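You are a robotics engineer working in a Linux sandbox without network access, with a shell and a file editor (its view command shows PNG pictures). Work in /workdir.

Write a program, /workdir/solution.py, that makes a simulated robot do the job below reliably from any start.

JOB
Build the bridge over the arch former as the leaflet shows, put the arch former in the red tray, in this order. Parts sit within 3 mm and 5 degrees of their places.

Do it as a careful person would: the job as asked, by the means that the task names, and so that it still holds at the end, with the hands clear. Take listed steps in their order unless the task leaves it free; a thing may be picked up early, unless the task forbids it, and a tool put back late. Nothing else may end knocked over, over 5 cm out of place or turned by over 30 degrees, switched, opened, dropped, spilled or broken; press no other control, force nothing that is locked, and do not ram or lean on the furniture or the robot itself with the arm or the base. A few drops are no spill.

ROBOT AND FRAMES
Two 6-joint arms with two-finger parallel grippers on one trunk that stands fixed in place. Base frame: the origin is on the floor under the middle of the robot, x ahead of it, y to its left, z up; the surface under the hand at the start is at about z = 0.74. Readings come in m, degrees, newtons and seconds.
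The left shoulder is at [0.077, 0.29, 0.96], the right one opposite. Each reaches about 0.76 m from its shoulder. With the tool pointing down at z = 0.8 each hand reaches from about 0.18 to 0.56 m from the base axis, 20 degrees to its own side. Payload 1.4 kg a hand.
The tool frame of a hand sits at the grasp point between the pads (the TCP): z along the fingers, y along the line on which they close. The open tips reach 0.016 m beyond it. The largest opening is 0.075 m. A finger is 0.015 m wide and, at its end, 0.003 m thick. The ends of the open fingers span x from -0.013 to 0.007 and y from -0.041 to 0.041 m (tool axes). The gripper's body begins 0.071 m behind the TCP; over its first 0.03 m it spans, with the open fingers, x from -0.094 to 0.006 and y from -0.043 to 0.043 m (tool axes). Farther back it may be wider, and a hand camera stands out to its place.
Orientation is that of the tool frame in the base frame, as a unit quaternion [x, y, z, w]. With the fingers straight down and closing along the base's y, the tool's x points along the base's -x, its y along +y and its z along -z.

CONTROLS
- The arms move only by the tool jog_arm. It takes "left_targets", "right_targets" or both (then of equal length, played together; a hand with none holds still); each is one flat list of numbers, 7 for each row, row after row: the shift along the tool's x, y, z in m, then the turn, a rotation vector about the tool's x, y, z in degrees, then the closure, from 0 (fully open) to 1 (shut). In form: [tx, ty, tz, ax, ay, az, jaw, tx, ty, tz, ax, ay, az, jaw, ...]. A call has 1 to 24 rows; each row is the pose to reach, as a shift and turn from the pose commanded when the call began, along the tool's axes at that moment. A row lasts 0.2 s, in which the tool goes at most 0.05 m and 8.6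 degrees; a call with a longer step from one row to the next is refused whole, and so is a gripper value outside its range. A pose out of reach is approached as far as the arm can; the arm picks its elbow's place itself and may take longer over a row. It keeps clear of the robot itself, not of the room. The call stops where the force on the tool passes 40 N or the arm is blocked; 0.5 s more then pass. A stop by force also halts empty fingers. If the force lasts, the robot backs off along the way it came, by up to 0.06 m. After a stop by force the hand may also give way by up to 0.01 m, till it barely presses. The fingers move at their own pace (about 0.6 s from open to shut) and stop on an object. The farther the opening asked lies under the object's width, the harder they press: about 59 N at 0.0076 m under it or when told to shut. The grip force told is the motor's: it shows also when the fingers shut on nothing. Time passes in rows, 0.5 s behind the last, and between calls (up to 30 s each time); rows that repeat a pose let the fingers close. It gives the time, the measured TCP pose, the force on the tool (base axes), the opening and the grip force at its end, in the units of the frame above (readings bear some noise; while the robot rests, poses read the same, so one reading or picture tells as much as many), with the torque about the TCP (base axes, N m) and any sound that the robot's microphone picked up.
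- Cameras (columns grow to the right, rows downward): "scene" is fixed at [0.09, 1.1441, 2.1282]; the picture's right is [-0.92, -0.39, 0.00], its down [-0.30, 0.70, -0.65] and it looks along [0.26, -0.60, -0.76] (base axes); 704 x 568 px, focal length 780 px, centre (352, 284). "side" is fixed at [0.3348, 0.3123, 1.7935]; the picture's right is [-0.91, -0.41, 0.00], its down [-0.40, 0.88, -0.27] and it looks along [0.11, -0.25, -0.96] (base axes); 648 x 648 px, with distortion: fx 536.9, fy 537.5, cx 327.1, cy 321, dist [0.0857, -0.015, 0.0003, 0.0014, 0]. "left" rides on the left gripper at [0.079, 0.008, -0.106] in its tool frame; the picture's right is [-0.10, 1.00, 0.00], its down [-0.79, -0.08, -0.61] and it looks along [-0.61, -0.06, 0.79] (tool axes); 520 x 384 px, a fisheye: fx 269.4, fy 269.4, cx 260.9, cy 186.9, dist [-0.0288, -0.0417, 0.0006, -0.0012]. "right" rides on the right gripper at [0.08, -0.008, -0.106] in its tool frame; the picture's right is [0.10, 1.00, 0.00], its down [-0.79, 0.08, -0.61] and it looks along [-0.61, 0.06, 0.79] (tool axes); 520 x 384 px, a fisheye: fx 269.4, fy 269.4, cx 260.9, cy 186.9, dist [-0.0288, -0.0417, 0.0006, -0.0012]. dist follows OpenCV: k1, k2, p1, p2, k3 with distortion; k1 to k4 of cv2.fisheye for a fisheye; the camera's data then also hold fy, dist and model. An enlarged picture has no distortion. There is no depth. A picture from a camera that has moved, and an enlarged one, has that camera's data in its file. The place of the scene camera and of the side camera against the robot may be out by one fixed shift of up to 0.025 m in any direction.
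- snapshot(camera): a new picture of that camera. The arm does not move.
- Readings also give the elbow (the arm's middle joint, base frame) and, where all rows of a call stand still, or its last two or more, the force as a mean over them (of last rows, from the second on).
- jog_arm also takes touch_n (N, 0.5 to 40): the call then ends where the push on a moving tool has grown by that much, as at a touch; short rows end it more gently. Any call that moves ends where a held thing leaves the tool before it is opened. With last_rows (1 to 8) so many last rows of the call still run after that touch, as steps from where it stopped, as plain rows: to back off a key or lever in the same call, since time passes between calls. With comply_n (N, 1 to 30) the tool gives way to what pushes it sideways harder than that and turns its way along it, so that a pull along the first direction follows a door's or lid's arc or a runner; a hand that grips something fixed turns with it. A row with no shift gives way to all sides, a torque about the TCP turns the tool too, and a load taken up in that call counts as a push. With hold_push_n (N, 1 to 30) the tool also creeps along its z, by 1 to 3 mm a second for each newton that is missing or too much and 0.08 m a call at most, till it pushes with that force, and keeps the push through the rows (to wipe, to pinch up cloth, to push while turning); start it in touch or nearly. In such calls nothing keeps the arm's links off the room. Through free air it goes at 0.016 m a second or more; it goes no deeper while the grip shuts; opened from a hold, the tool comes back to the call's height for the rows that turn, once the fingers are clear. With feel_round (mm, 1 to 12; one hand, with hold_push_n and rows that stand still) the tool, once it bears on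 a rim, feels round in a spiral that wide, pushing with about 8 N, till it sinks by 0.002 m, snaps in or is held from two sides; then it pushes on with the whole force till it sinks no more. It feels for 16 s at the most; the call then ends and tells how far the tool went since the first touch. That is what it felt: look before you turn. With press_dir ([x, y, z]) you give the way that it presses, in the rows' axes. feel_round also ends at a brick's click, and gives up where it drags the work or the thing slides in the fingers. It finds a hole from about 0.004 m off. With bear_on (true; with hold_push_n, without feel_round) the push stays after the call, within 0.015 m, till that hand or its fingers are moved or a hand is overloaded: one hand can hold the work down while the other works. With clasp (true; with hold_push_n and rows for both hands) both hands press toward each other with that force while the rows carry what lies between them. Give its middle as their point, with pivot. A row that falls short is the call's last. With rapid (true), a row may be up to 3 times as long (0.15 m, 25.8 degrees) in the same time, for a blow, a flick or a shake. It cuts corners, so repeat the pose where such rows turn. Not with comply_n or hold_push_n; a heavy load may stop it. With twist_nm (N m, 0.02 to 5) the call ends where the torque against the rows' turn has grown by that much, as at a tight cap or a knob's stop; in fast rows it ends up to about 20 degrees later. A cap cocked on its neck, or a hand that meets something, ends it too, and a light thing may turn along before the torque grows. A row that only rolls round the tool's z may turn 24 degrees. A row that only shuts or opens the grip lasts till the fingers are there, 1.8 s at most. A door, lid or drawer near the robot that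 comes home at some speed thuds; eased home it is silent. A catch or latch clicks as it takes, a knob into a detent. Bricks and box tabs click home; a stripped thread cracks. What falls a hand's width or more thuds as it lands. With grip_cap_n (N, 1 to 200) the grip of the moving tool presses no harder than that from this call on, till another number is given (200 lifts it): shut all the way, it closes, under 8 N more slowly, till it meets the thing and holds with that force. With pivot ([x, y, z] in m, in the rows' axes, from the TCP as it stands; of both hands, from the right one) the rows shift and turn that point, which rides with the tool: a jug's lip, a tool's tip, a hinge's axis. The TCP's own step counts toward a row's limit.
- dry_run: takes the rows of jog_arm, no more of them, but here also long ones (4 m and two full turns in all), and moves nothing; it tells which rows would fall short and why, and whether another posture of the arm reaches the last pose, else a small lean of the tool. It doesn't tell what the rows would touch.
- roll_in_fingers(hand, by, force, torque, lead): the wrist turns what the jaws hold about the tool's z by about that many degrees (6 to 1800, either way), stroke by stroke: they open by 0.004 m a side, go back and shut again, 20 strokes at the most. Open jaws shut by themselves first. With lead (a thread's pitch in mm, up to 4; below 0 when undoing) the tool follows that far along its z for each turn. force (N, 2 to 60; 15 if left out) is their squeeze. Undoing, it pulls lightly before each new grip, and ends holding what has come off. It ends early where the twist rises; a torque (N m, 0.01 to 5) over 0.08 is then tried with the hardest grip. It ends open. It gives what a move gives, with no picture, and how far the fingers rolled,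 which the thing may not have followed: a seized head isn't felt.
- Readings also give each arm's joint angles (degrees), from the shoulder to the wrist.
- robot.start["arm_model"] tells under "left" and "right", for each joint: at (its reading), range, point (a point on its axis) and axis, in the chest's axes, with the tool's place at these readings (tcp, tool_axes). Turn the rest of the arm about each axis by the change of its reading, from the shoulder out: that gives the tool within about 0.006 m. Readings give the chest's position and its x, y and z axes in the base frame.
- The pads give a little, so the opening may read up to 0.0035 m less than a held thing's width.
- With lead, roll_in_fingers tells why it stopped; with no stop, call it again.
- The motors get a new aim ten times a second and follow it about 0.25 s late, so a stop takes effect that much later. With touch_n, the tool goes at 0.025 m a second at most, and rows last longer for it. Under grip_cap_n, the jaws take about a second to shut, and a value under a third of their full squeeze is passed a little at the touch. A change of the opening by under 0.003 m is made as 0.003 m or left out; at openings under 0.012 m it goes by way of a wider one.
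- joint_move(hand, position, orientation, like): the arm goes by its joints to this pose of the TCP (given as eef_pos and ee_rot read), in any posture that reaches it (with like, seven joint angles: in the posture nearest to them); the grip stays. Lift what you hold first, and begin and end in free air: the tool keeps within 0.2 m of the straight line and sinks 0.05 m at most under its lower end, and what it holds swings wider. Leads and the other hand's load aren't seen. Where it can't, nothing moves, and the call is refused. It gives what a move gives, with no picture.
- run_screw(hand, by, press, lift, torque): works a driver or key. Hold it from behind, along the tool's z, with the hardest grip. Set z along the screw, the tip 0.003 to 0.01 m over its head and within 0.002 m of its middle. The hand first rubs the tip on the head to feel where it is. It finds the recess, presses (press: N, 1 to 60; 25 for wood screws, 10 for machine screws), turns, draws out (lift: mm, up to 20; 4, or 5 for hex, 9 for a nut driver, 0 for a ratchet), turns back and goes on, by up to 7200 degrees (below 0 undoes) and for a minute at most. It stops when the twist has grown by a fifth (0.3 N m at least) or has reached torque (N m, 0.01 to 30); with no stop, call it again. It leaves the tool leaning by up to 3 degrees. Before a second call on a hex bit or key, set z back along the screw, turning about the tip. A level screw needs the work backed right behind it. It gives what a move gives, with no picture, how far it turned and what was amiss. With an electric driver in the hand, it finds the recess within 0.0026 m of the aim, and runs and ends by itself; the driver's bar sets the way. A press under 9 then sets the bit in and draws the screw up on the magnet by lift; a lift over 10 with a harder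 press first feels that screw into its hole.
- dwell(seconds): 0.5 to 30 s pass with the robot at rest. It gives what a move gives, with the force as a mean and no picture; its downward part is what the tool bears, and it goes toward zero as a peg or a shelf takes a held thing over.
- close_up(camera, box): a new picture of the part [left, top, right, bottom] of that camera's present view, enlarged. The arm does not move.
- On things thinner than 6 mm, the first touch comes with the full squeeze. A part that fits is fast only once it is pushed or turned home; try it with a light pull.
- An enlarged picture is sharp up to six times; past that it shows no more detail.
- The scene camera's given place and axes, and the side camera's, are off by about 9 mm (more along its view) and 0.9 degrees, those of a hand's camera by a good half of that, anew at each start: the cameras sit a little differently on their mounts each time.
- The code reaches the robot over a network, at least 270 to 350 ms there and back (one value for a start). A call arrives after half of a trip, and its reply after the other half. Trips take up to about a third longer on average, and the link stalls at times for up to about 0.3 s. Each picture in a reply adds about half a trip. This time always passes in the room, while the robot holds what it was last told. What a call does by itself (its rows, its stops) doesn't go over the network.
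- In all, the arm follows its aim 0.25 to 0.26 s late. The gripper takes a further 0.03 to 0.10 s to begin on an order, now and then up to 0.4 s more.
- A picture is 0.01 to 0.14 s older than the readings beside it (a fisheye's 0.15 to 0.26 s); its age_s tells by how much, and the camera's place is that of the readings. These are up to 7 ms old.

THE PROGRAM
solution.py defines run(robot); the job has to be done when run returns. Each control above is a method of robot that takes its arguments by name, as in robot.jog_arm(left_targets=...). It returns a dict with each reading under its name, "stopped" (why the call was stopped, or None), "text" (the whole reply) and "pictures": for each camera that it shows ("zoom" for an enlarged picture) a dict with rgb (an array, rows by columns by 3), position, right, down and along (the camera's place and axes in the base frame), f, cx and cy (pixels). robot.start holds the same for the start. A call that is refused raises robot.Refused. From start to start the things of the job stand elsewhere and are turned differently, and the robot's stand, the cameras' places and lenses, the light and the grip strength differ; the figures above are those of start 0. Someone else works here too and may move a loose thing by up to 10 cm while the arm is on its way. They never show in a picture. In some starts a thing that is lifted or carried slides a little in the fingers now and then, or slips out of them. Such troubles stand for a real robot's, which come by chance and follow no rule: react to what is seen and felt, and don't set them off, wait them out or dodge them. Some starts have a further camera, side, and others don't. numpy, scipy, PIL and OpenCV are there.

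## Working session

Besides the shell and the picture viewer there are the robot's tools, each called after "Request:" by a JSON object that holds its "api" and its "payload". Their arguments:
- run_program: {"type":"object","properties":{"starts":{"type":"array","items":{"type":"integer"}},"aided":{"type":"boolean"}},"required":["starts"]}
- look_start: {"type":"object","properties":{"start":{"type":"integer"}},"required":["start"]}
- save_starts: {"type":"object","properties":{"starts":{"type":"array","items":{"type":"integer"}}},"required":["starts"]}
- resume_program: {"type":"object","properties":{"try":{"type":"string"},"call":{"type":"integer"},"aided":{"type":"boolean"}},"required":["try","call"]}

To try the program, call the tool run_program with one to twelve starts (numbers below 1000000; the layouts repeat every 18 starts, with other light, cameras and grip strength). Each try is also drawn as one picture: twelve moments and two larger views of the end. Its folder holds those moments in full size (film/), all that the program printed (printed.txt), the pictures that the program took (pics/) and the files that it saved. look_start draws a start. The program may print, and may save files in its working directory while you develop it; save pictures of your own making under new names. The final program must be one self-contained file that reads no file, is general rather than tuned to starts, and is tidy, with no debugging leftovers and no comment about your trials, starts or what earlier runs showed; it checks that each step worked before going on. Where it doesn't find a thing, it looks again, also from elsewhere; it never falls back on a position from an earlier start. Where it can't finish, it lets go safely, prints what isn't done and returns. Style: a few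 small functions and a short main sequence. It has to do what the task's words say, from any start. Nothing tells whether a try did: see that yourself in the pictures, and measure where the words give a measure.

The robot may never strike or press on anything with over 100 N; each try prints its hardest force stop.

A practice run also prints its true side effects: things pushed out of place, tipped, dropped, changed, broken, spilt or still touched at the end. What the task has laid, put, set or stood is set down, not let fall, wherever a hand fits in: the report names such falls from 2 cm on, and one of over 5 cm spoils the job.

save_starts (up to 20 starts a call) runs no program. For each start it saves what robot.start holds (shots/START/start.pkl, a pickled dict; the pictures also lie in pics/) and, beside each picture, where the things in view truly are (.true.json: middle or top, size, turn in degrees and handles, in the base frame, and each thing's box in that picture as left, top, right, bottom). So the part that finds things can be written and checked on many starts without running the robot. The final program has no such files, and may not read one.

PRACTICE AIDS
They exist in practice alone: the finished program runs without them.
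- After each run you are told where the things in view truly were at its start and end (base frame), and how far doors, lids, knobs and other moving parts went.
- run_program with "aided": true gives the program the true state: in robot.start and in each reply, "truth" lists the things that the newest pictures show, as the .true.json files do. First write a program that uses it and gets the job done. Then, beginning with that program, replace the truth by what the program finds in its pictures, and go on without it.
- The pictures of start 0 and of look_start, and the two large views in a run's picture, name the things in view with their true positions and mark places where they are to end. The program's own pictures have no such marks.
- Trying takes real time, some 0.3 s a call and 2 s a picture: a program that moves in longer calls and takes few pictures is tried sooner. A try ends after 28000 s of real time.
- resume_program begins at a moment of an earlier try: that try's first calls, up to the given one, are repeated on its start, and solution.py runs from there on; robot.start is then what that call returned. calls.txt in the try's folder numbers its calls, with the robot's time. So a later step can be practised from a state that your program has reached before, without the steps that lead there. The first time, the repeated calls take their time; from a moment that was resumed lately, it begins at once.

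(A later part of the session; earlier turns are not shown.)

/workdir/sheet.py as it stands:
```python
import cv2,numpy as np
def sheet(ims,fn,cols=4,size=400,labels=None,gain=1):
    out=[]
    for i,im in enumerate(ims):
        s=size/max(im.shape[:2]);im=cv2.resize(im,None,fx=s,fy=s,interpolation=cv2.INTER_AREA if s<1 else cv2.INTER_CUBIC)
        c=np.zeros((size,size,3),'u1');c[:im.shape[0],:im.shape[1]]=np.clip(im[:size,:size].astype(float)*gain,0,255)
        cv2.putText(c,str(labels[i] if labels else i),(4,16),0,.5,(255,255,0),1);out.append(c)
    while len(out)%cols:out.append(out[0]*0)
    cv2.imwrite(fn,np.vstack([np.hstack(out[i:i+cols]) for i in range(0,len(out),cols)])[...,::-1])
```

View /workdir/pics/mont0.png

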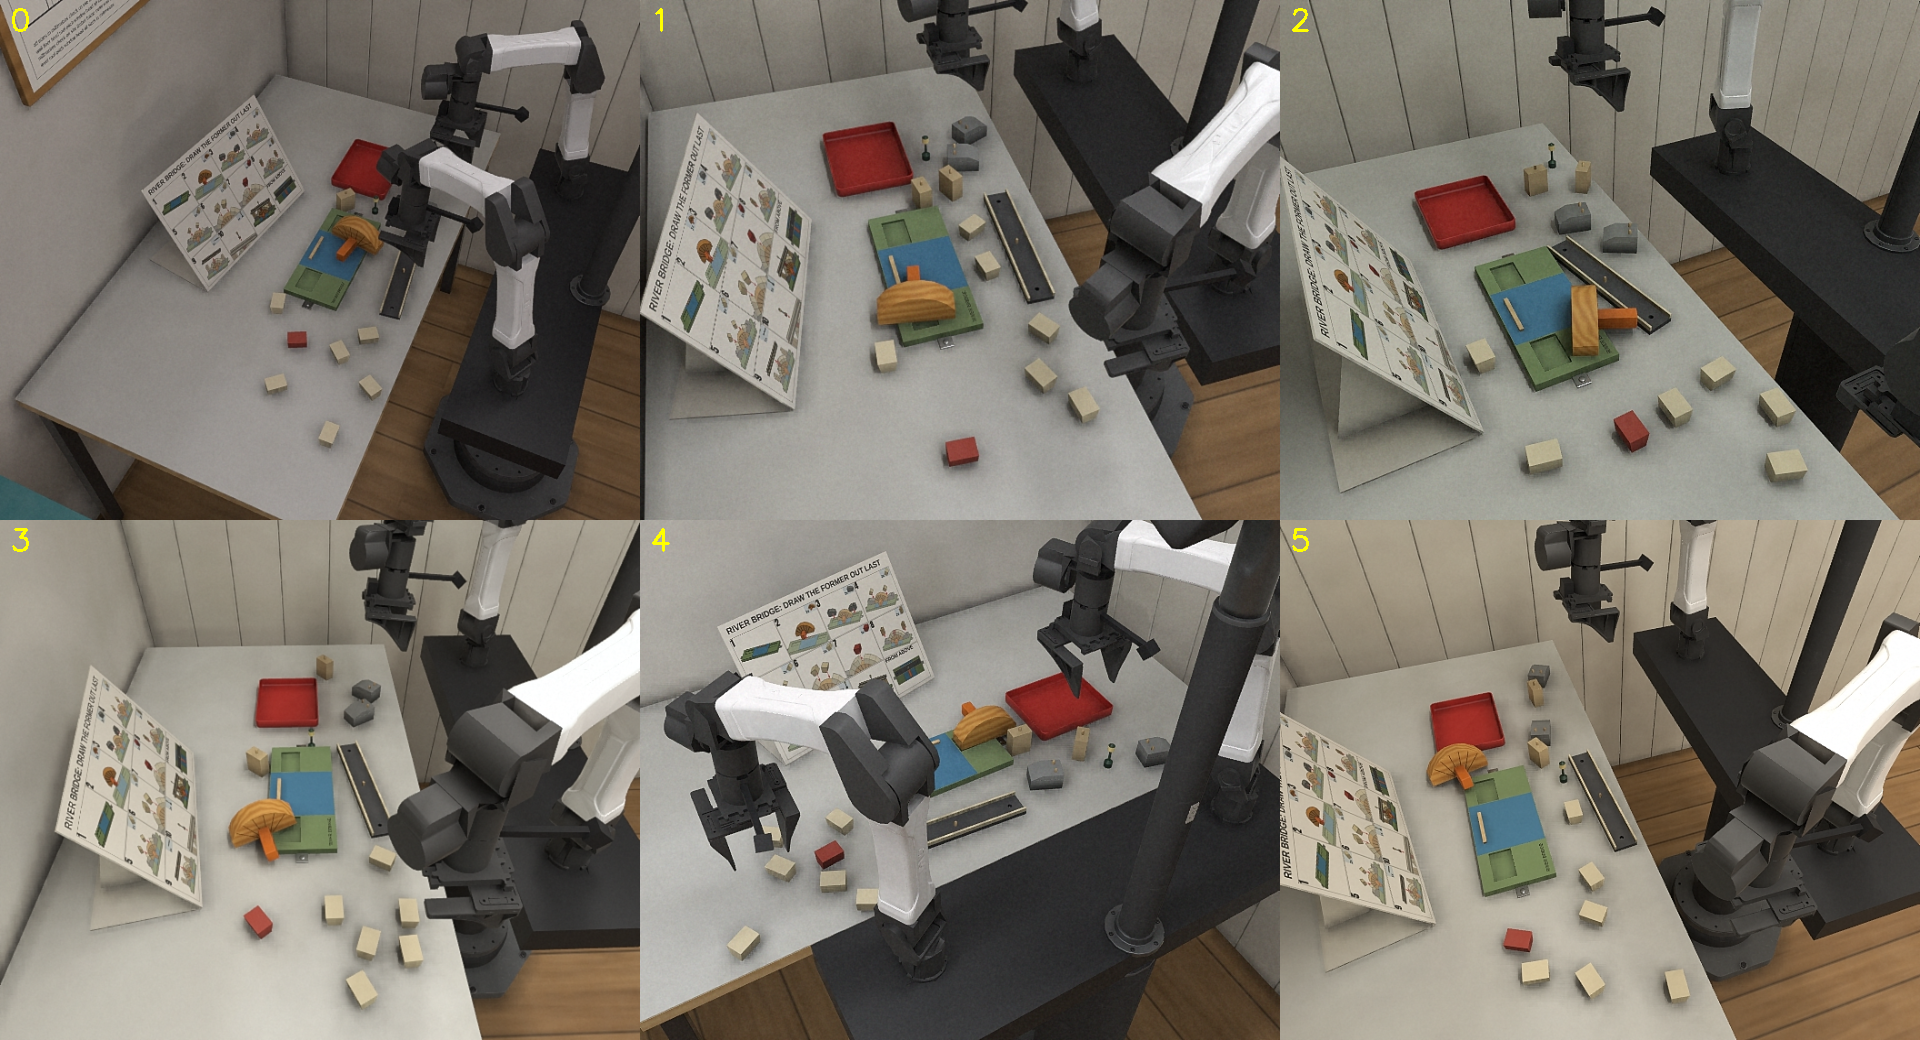

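```bash
cd /workdir && cat > col1.py <<'E'
import json,glob,numpy as np,PIL.Image,collections
np.set_printoptions(precision=2,suppress=True,linewidth=200)
R=collections.defaultdict(list);TB=collections.defaultdict(list)
for s in range(18):
  for cam in('scene','side','left','right'):
    f=f'shots/{s}/pics/000_{cam}'
    try: im=np.array(PIL.Image.open(f+'.png').convert('RGB')).astype(float);th=json.load(open(f+'.true.json'))['things']
    except Exception as e: continue
    ring=[]
    for t in th:
        if 'box' not in t: print(t.keys());continue
        l,tp,r,b=t['box']
        if 'stone' in t['name'] or 'pier' in t['name']:
            w=im[max(0,tp-12):b+12,max(0,l-12):r+12];ring+=[w[0],w[-1],w[:,0],w[:,-1]]
    if not ring: continue
    tb=np.median(np.vstack(ring),0);TB[cam].append(tb)
    for t in th:
        l,tp,r,b=t['box'];cx,cy=(l+r)//2,(tp+b)//2
        if min(r-l,b-tp)<12: continue
        c=np.median(im[max(cy-3,0):cy+4,max(cx-3,0):cx+4].reshape(-1,3),0)/tb
        R[t['name']].append([c[1],np.log(c[0]/c[1]),np.log(c[2]/c[1])])
for k,v in R.items(): print(k,len(v),'\n',np.percentile(v,[5,25,50,75,95],axis=0).T)
for k,v in TB.items():
    v=np.array(v);print(k,len(v),v[:,1].round(0),np.log(v[:,0]/v[:,1]),np.log(v[:,2]/v[:,1]),sep='\n')
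E
python3 col1.py; python3 -c "
from sheet import sheet
import PIL.Image,numpy as np
ims=[np.array(PIL.Image.open(f'shots/{s}/pics/000_{h}.png').convert('RGB')) for s in (0,3,5,7,9,13) for h in ('left','right')]
sheet(ims,'pics/v.png',4,480)
"
```

```text
dict_keys(['name', 'centre', 'size', 'yaw', 'tilt', 'foot_top_z'])
dict_keys(['name', 'centre', 'size', 'yaw', 'tilt', 'foot_top_z'])
dict_keys(['name', 'top', 'size', 'yaw'])Traceback (most recent call last):
  File "/workdir/col1.py", line 18, in <module>
    l,tp,r,b=t['box'];cx,cy=(l+r)//2,(tp+b)//2
             ~^^^^^^^
KeyError: 'box'
```

View /workdir/pics/v.png

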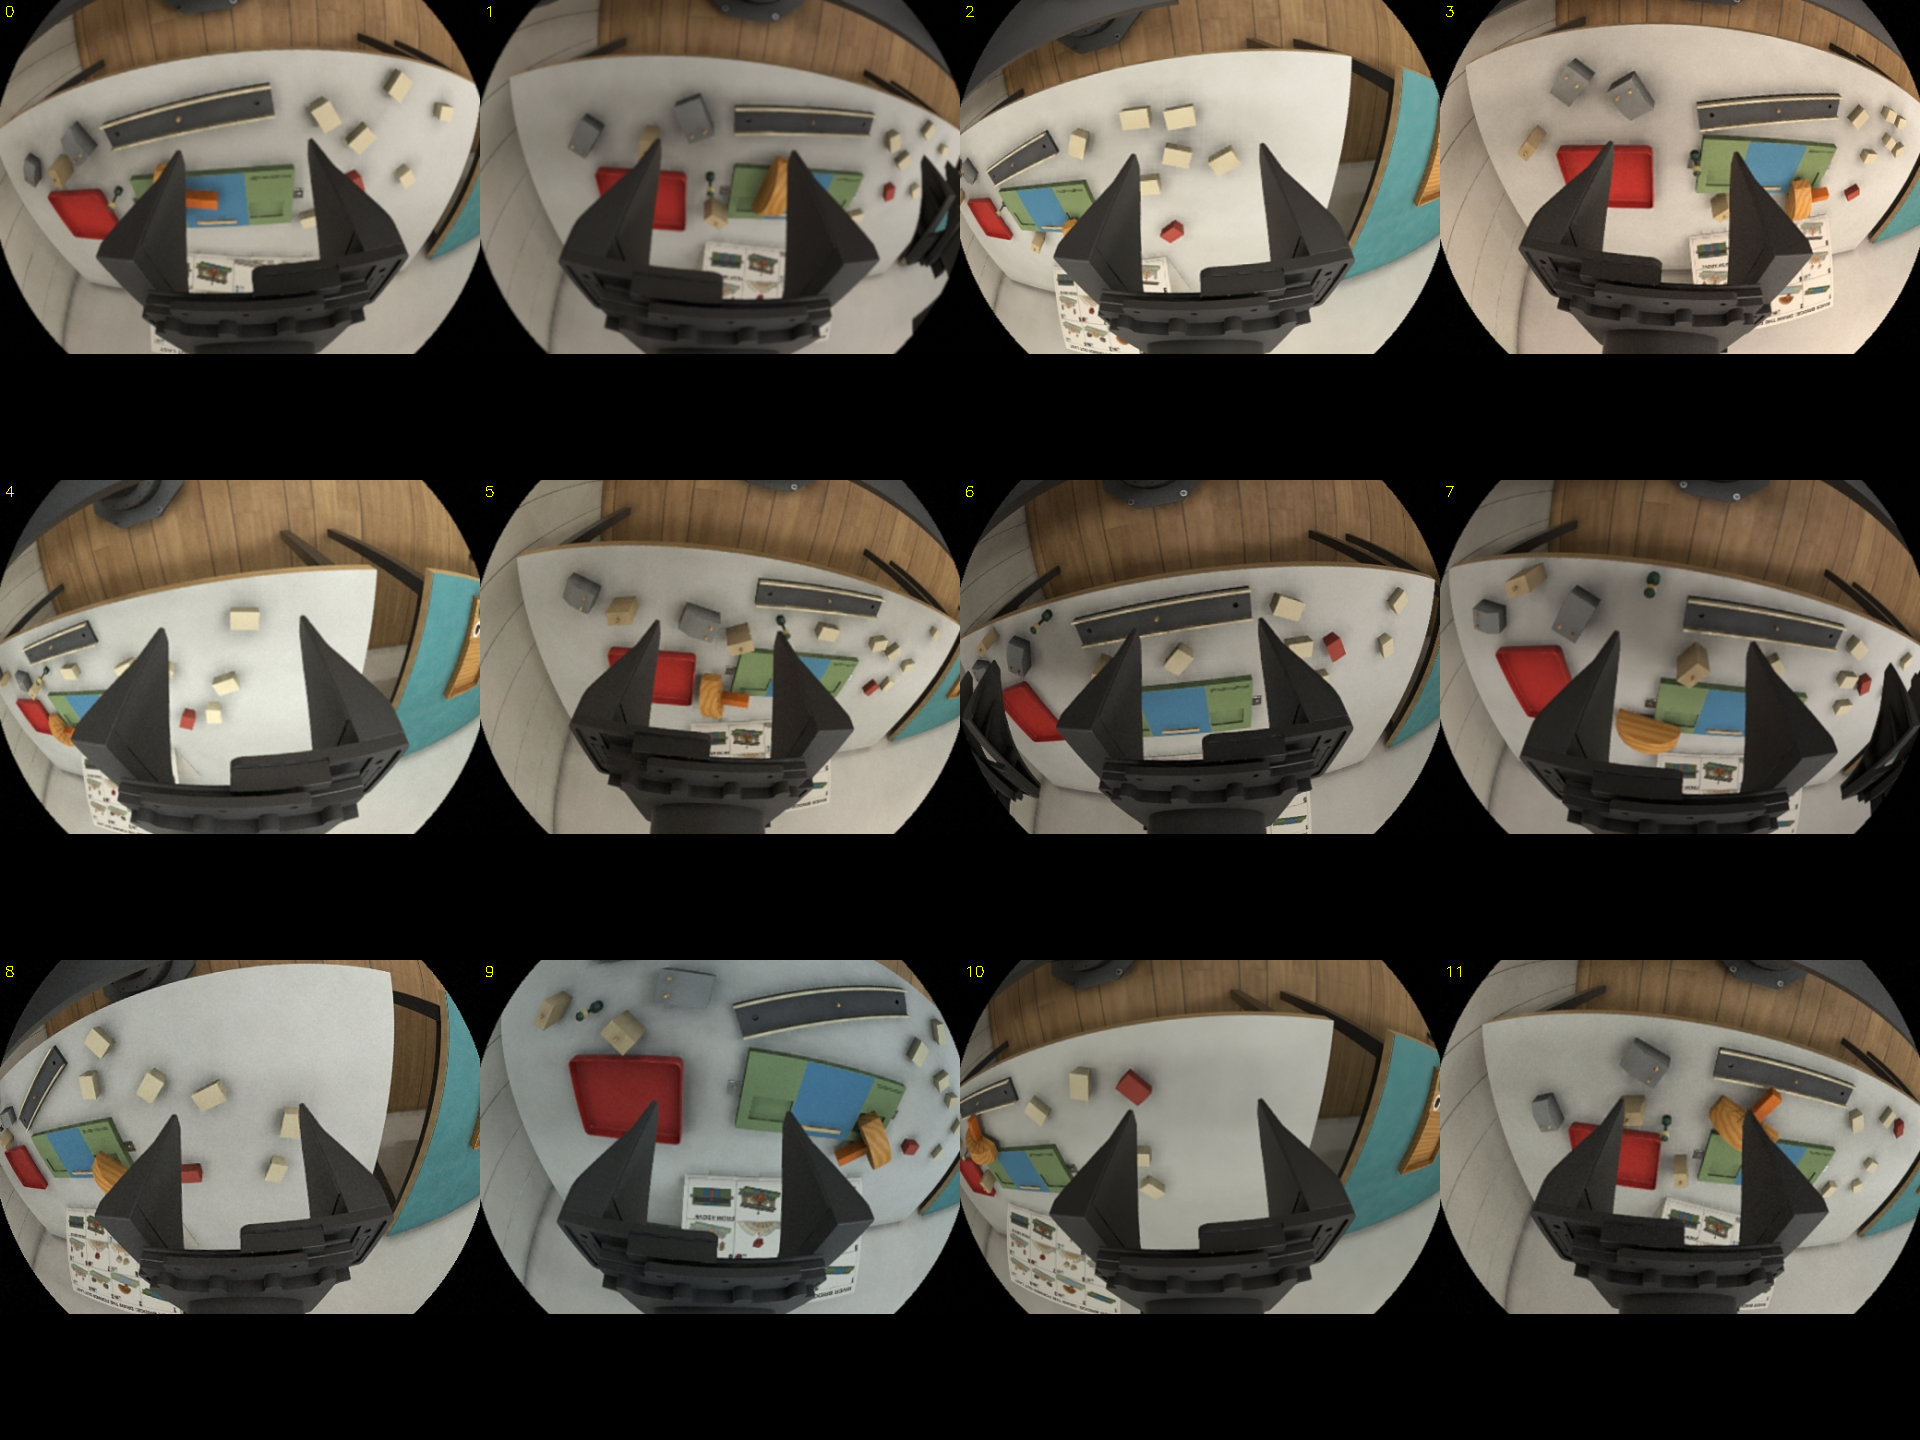

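```bash
cd /workdir && sed -i "s/    ring=\[\]/    ring=[];th=[t for t in th if 'box' in t]/" col1.py && python3 col1.py; cat shots/0/pics/000_left.true.json | head -c 1200
```

```text
arch stone 410 
 [[nan nan nan nan nan]
 [nan nan nan nan nan]
 [nan nan nan nan nan]]
keystone 70 
 [[ 0.24  0.4   0.42  0.45  0.48]
 [ 0.7   0.73  0.75  0.77  0.86]
 [-0.15 -0.12 -0.11 -0.1  -0.08]]
bridge pier 132 
 [[ 0.51  0.64  0.7   0.8   0.93]
 [ 0.09  0.11  0.12  0.13  0.15]
 [-0.28 -0.25 -0.24 -0.22 -0.2 ]]
road deck 72 
 [[ 0.35  0.38  0.41  0.42  0.46]
 [-0.04 -0.02 -0.01  0.    0.02]
 [-0.01  0.02  0.04  0.05  0.06]]
arch former 70 
 [[ 0.26  0.4   0.48  0.71  0.86]
 [ 0.26  0.32  0.4   0.57  0.66]
 [-0.99 -0.75 -0.68 -0.54 -0.26]]
red tray 72 
 [[ 0.23  0.26  0.28  0.31  0.37]
 [ 0.01  0.95  1.14  1.19  1.23]
 [-0.11 -0.08 -0.06 -0.02  0.01]]
abutment block 127 
 [[nan nan nan nan nan]
 [nan nan nan nan nan]
 [nan nan nan nan nan]]
model lamp post 38 
 [[ 0.26  0.37  0.52  0.62  0.75]
 [-0.22 -0.12 -0.03 -0.    0.03]
 [-0.26 -0.21 -0.16 -0.07 -0.01]]
scene
18
[134. 139. 153. 175. 149. 170. 150. 153. 141. 125. 206. 194. 130. 126. 138. 174. 173. 203.]
[ 0.03  0.01 -0.01  0.02  0.01  0.03  0.01  0.01  0.    0.02  0.02  0.    0.02  0.02  0.02  0.03 -0.01  0.01]
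[-0.04 -0.05 -0.06 -0.07 -0.04 -0.09 -0.02 -0.06 -0.07 -0.07 -0.09  0.   -0.06 -0.1  -0.05 -0.04 -0.02 -0.07]
side
18
[151. 159. 146. 198. 143. 135. 144. 156. 148. 144. 179. 165. 127. 124. 124. 146. 179. 163.]
[ 0.02 -0.03  0.01  0.04 -0.04  0.06  0.01  0.02 -0.01 -0.02  0.08 -0.02 -0.03 -0.04  0.    0.03  0.03  0.04]
[-0.05 -0.03 -0.1  -0.09 -0.02 -0.13 -0.05 -0.06 -0.05 -0.04 -0.12  0.01 -0.07 -0.03 -0.03 -0.07 -0.06 -0.08]
left
18
[176. 139. 203. 186. 133. 194. 182. 138. 156. 163. 201. 196. 143. 142. 156. 191. 175. 170.]
[ 0.03  0.02 -0.06  0.04  0.01  0.    0.02  0.05 -0.01 -0.01  0.07  0.04  0.1   0.01  0.09  0.01  0.03  0.02]
[-0.08 -0.05 -0.03 -0.08 -0.07 -0.07 -0.03 -0.08 -0.06 -0.06 -0.14 -0.04 -0.11 -0.08 -0.08 -0.04 -0.05 -0.07]
right
18
[154. 148. 166. 194. 142. 167. 134. 130. 196. 144. 212. 179. 150. 169. 174. 173. 164. 162.]
[ 0.04  0.02 -0.01  0.07  0.    0.03  0.03  0.08  0.06 -0.04  0.07 -0.01  0.    0.01  0.04  0.01  0.05  0.01]
[-0.07 -0.06 -0.06 -0.11 -0.07 -0.09 -0.03 -0.07 -0.09 -0.03 -0.13  0.02 -0.07 -0.06 -0.09 -0.07 -0.07 -0.05]
{"time_s": 0.0, "things": [{"name": "abutment block", "centre": [0.388, -0.18, 0.764], "size": [0.065, 0.044, 0.048], "yaw": 25.0, "tilt": 0, "foot_top_z": [0.74, 0.788], "box": [64, 126, 109, 181]}, {"name": "abutment block", "centre": [0.43, -0.383, 0.764], "size": [0.065, 0.044, 0.048], "yaw": -35.0, "tilt": 0, "foot_top_z": [0.74, 0.788], "box": [25, 163, 46, 204]}, {"name": "arch stone", "centre": [0.386, 0.244, 0.753], "size": [0.031, 0.044, 0.026], "yaw": -57.0, "tilt": 0, "foot_top_z": [0.74, 0.766], "box": [335, 103, 371, 146]}, {"name": "arch stone", "centre": [0.429, 0.312, 0.753], "size": [0.031, 0.044, 0.026], "yaw": -131.0, "tilt": 0, "foot_top_z": [0.74, 0.766], "box": [373, 130, 409, 168]}, {"name": "arch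 stone", "centre": [0.332, 0.369, 0.753], "size": [0.031, 0.044, 0.026], "yaw": -120.0, "tilt": 0, "foot_top_z": [0.74, 0.766], "box": [410, 69, 452, 116]}, {"name": "arch stone", "centre": [0.371, 0.506, 0.753], "size": [0.031, 0.044, 0.026], "yaw": -178.0, "tilt": 0, "foot_top_z": [0.74, 0.766], "box": [466, 106, 494, 136]}, {"name": "arch stone", "centre": [0.618, 0.242, 0.753], "size": [0.031, 0.044, 0.026], "yaw": 16.0, "tilt": 0, "foot_top_z": [0.74, 0.766], "
numpy/_core/fromnumeric.py:3860: RuntimeWarning: Mean of empty slice.
  return _methods._mean(a, axis=axis, dtype=dtype,
numpy/_core/_methods.py:136: RuntimeWarning: invalid value encountered in divide
  ret = um.true_divide(
```

```bash
cd /workdir && python3 - <<'E'
import pickle,numpy as np
from scipy.spatial.transform import Rotation as Ro
np.set_printoptions(precision=4,suppress=True,linewidth=200)
for s in range(18):
    st=pickle.load(open(f'shots/{s}/start.pkl','rb'))
    o=[]
    for h in('left','right'):
        p=st['pictures'][h];R=Ro.from_quat(st[h+'_ee_rot']).as_matrix()
        o+=[np.array(st[h+'_eef_pos']),R.T@(p['position']-st[h+'_eef_pos']),round(p['f'],1)]
    print(s,st['chest position'],*o,list(st['pictures']))
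print(st['left_ee_rot'],st['left_joint angles'],{k:v for k,v in st['pictures']['left'].items() if k!='rgb'})
E
cat runs/005_start0/calls.txt | head -20; tail -n 3 runs/005_start0/calls.txt
```

```text
0 [0.0001, -0.0001, 0.96] [0.3074 0.1305 0.973 ] [ 0.0791  0.0075 -0.1068] 269.4 [ 0.2956 -0.155   1.0243] [ 0.0792 -0.0077 -0.1064] 269.4 ['scene', 'right', 'left', 'side']
1 [0.0, 0.0002, 0.9599] [0.2773 0.4398 0.9597] [ 0.0792  0.0077 -0.1067] 269.4 [ 0.3265 -0.2225  0.9613] [ 0.079  -0.0076 -0.1067] 269.4 ['scene', 'right', 'left', 'side']
2 [0.0001, -0.0, 0.96] [0.3161 0.3483 0.9725] [ 0.0788  0.008  -0.1067] 269.4 [ 0.2752 -0.4013  1.007 ] [ 0.0793 -0.0076 -0.107 ] 269.4 ['scene', 'right', 'left', 'side']
3 [-0.0, 0.0, 0.96] [0.2687 0.4476 0.9893] [ 0.0792  0.0073 -0.1066] 269.4 [ 0.2848 -0.1731  1.0065] [ 0.0796 -0.0083 -0.1068] 269.4 ['scene', 'right', 'left', 'side']
4 [-0.0, -0.0002, 0.9601] [0.2713 0.4445 0.9722] [ 0.0791  0.0074 -0.1065] 269.4 [ 0.2953 -0.1558  1.0303] [ 0.079  -0.0078 -0.1067] 269.4 ['scene', 'right', 'left', 'side']
5 [-0.0001, 0.0001, 0.96] [0.2877 0.4229 0.9973] [ 0.0794  0.007  -0.1071] 269.4 [ 0.3093 -0.2437  1.0155] [ 0.0778 -0.008  -0.1047] 269.4 ['scene', 'right', 'left', 'side']
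6 [-0.0, 0.0002, 0.96] [0.256  0.4684 1.0118] [ 0.0785  0.0083 -0.1071] 269.4 [ 0.3533 -0.1763  0.9611] [ 0.079  -0.0073 -0.1068] 269.4 ['scene', 'right', 'left', 'side']
7 [-0.0002, 0.0001, 0.96] [0.3125 0.1187 0.9612] [ 0.0795  0.0081 -0.1069] 269.4 [ 0.3192 -0.0984  0.9615] [ 0.0791 -0.0076 -0.1066] 269.4 ['scene', 'right', 'left', 'side']
8 [0.0001, -0.0, 0.9599] [0.2907 0.4199 0.9609] [ 0.0801  0.0081 -0.1065] 269.4 [ 0.3367 -0.2498  0.9611] [ 0.0799 -0.0077 -0.1068] 269.4 ['scene', 'right', 'left', 'side']
9 [-0.0001, -0.0, 0.9601] [0.2877 0.418  0.9722] [ 0.0793  0.0086 -0.1066] 269.4 [ 0.3435 -0.1939  0.9731] [ 0.0795 -0.0075 -0.1069] 269.4 ['scene', 'right', 'left', 'side']
10 [0.0003, -0.0001, 0.96] [0.2861 0.4243 0.9884] [ 0.0786  0.0081 -0.1065] 269.4 [ 0.281 -0.18   1.006] [ 0.0791 -0.0075 -0.1069] 269.4 ['scene', 'right', 'left', 'side']
11 [-0.0001, -0.0, 0.96] [0.292  0.4139 1.0092] [ 0.0797  0.0083 -0.1069] 269.4 [ 0.3092 -0.2454  1.0199] [ 0.0798 -0.0074 -0.1067] 269.4 ['scene', 'right', 'left', 'side']
12 [-0.0, -0.0001, 0.96] [0.2863 0.4234 0.9727] [ 0.0793  0.0071 -0.1067] 269.4 [ 0.343  -0.1953  0.9729] [ 0.0796 -0.0081 -0.1068] 269.4 ['scene', 'right', 'left', 'side']
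13 [0.0001, -0.0001, 0.9599] [0.3021 0.3901 0.9593] [ 0.0793  0.0071 -0.1065] 269.4 [ 0.284  -0.2743  0.9997] [ 0.0795 -0.0083 -0.1068] 269.4 ['scene', 'right', 'left', 'side']
14 [0.0, 0.0, 0.9598] [0.2883 0.4166 0.9709] [ 0.0791  0.008  -0.1066] 269.4 [ 0.3392 -0.2537  0.973 ] [ 0.0793 -0.0077 -0.1069] 269.4 ['scene', 'right', 'left', 'side']
15 [-0.0, 0.0001, 0.9601] [0.2834 0.4269 0.97  ] [ 0.079   0.008  -0.1066] 269.4 [ 0.2739 -0.1911  1.0224] [ 0.0793 -0.0077 -0.1069] 269.4 ['scene', 'right', 'left', 'side']
16 [-0.0001, 0.0, 0.96] [0.3049 0.1375 0.9613] [ 0.0803  0.008  -0.1068] 269.4 [ 0.3483 -0.1863  0.9614] [ 0.0798 -0.0078 -0.1068] 269.4 ['scene', 'right', 'left', 'side']
17 [0.0001, 0.0001, 0.9601] [0.2874 0.4226 1.002 ] [ 0.0776  0.008  -0.1038] 269.4 [ 0.3213 -0.2295  0.9731] [ 0.0793 -0.0072 -0.1067] 269.4 ['scene', 'right', 'left', 'side']
[-0.001, 1.0, 0.004, 0.001] [-24.1, 5.4, 0.0, 93.9, 80.3, 90.4, -24.0] {'position': array([0.2096, 0.4296, 1.1057]), 'right': array([0.0948, 0.9955, 0.0077]), 'down': array([ 0.7856, -0.0796,  0.6136]), 'along': array([ 0.6114, -0.0521, -0.7896]), 'f': 269.4, 'cx': 260.9, 'cy': 186.9, 'fy': 269.4, 'dist': array([-0.0288, -0.0417,  0.0006, -0.0012]), 'model': 'fisheye', 'age_s': 0.239}
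1 1.7 s joint_move
2 3.3 s joint_move
3 5.4 s jog_arm
4 5.8 s close_up
5 8.2 s jog_arm
6 8.6 s close_up
7 11.0 s jog_arm
8 11.4 s close_up
9 14.0 s jog_arm
10 14.4 s close_up
11 16.2 s joint_move
12 17.6 s dwell
13 17.9 s close_up
14 19.6 s joint_move
15 20.9 s dwell
16 21.3 s close_up
17 23.0 s joint_move
18 24.4 s dwell
19 24.8 s close_up
20 26.7 s joint_move
114 132.6 s joint_move
115 134.0 s dwell
116 134.3 s close_up
```

```bash
cd /workdir && python3 -c "
from sheet import sheet
import pickle
D=pickle.load(open('runs/004_start0/data.pkl','rb'))
print([(i,d[0],d[1]) for i,d in enumerate(D)][42:])
sheet([D[i][3]['rgb'] for i in (43,44,45,46,47,48)],'pics/v.png',3,560,gain=1.8)
"
```

```text
[(42, 'arch stone', 'left'), (43, 'gripper', 'right'), (44, 'gripper', 'right'), (45, 'gripper', 'right'), (46, 'gripper', 'right'), (47, 'gripper', 'right'), (48, 'gripper', 'right')]
```

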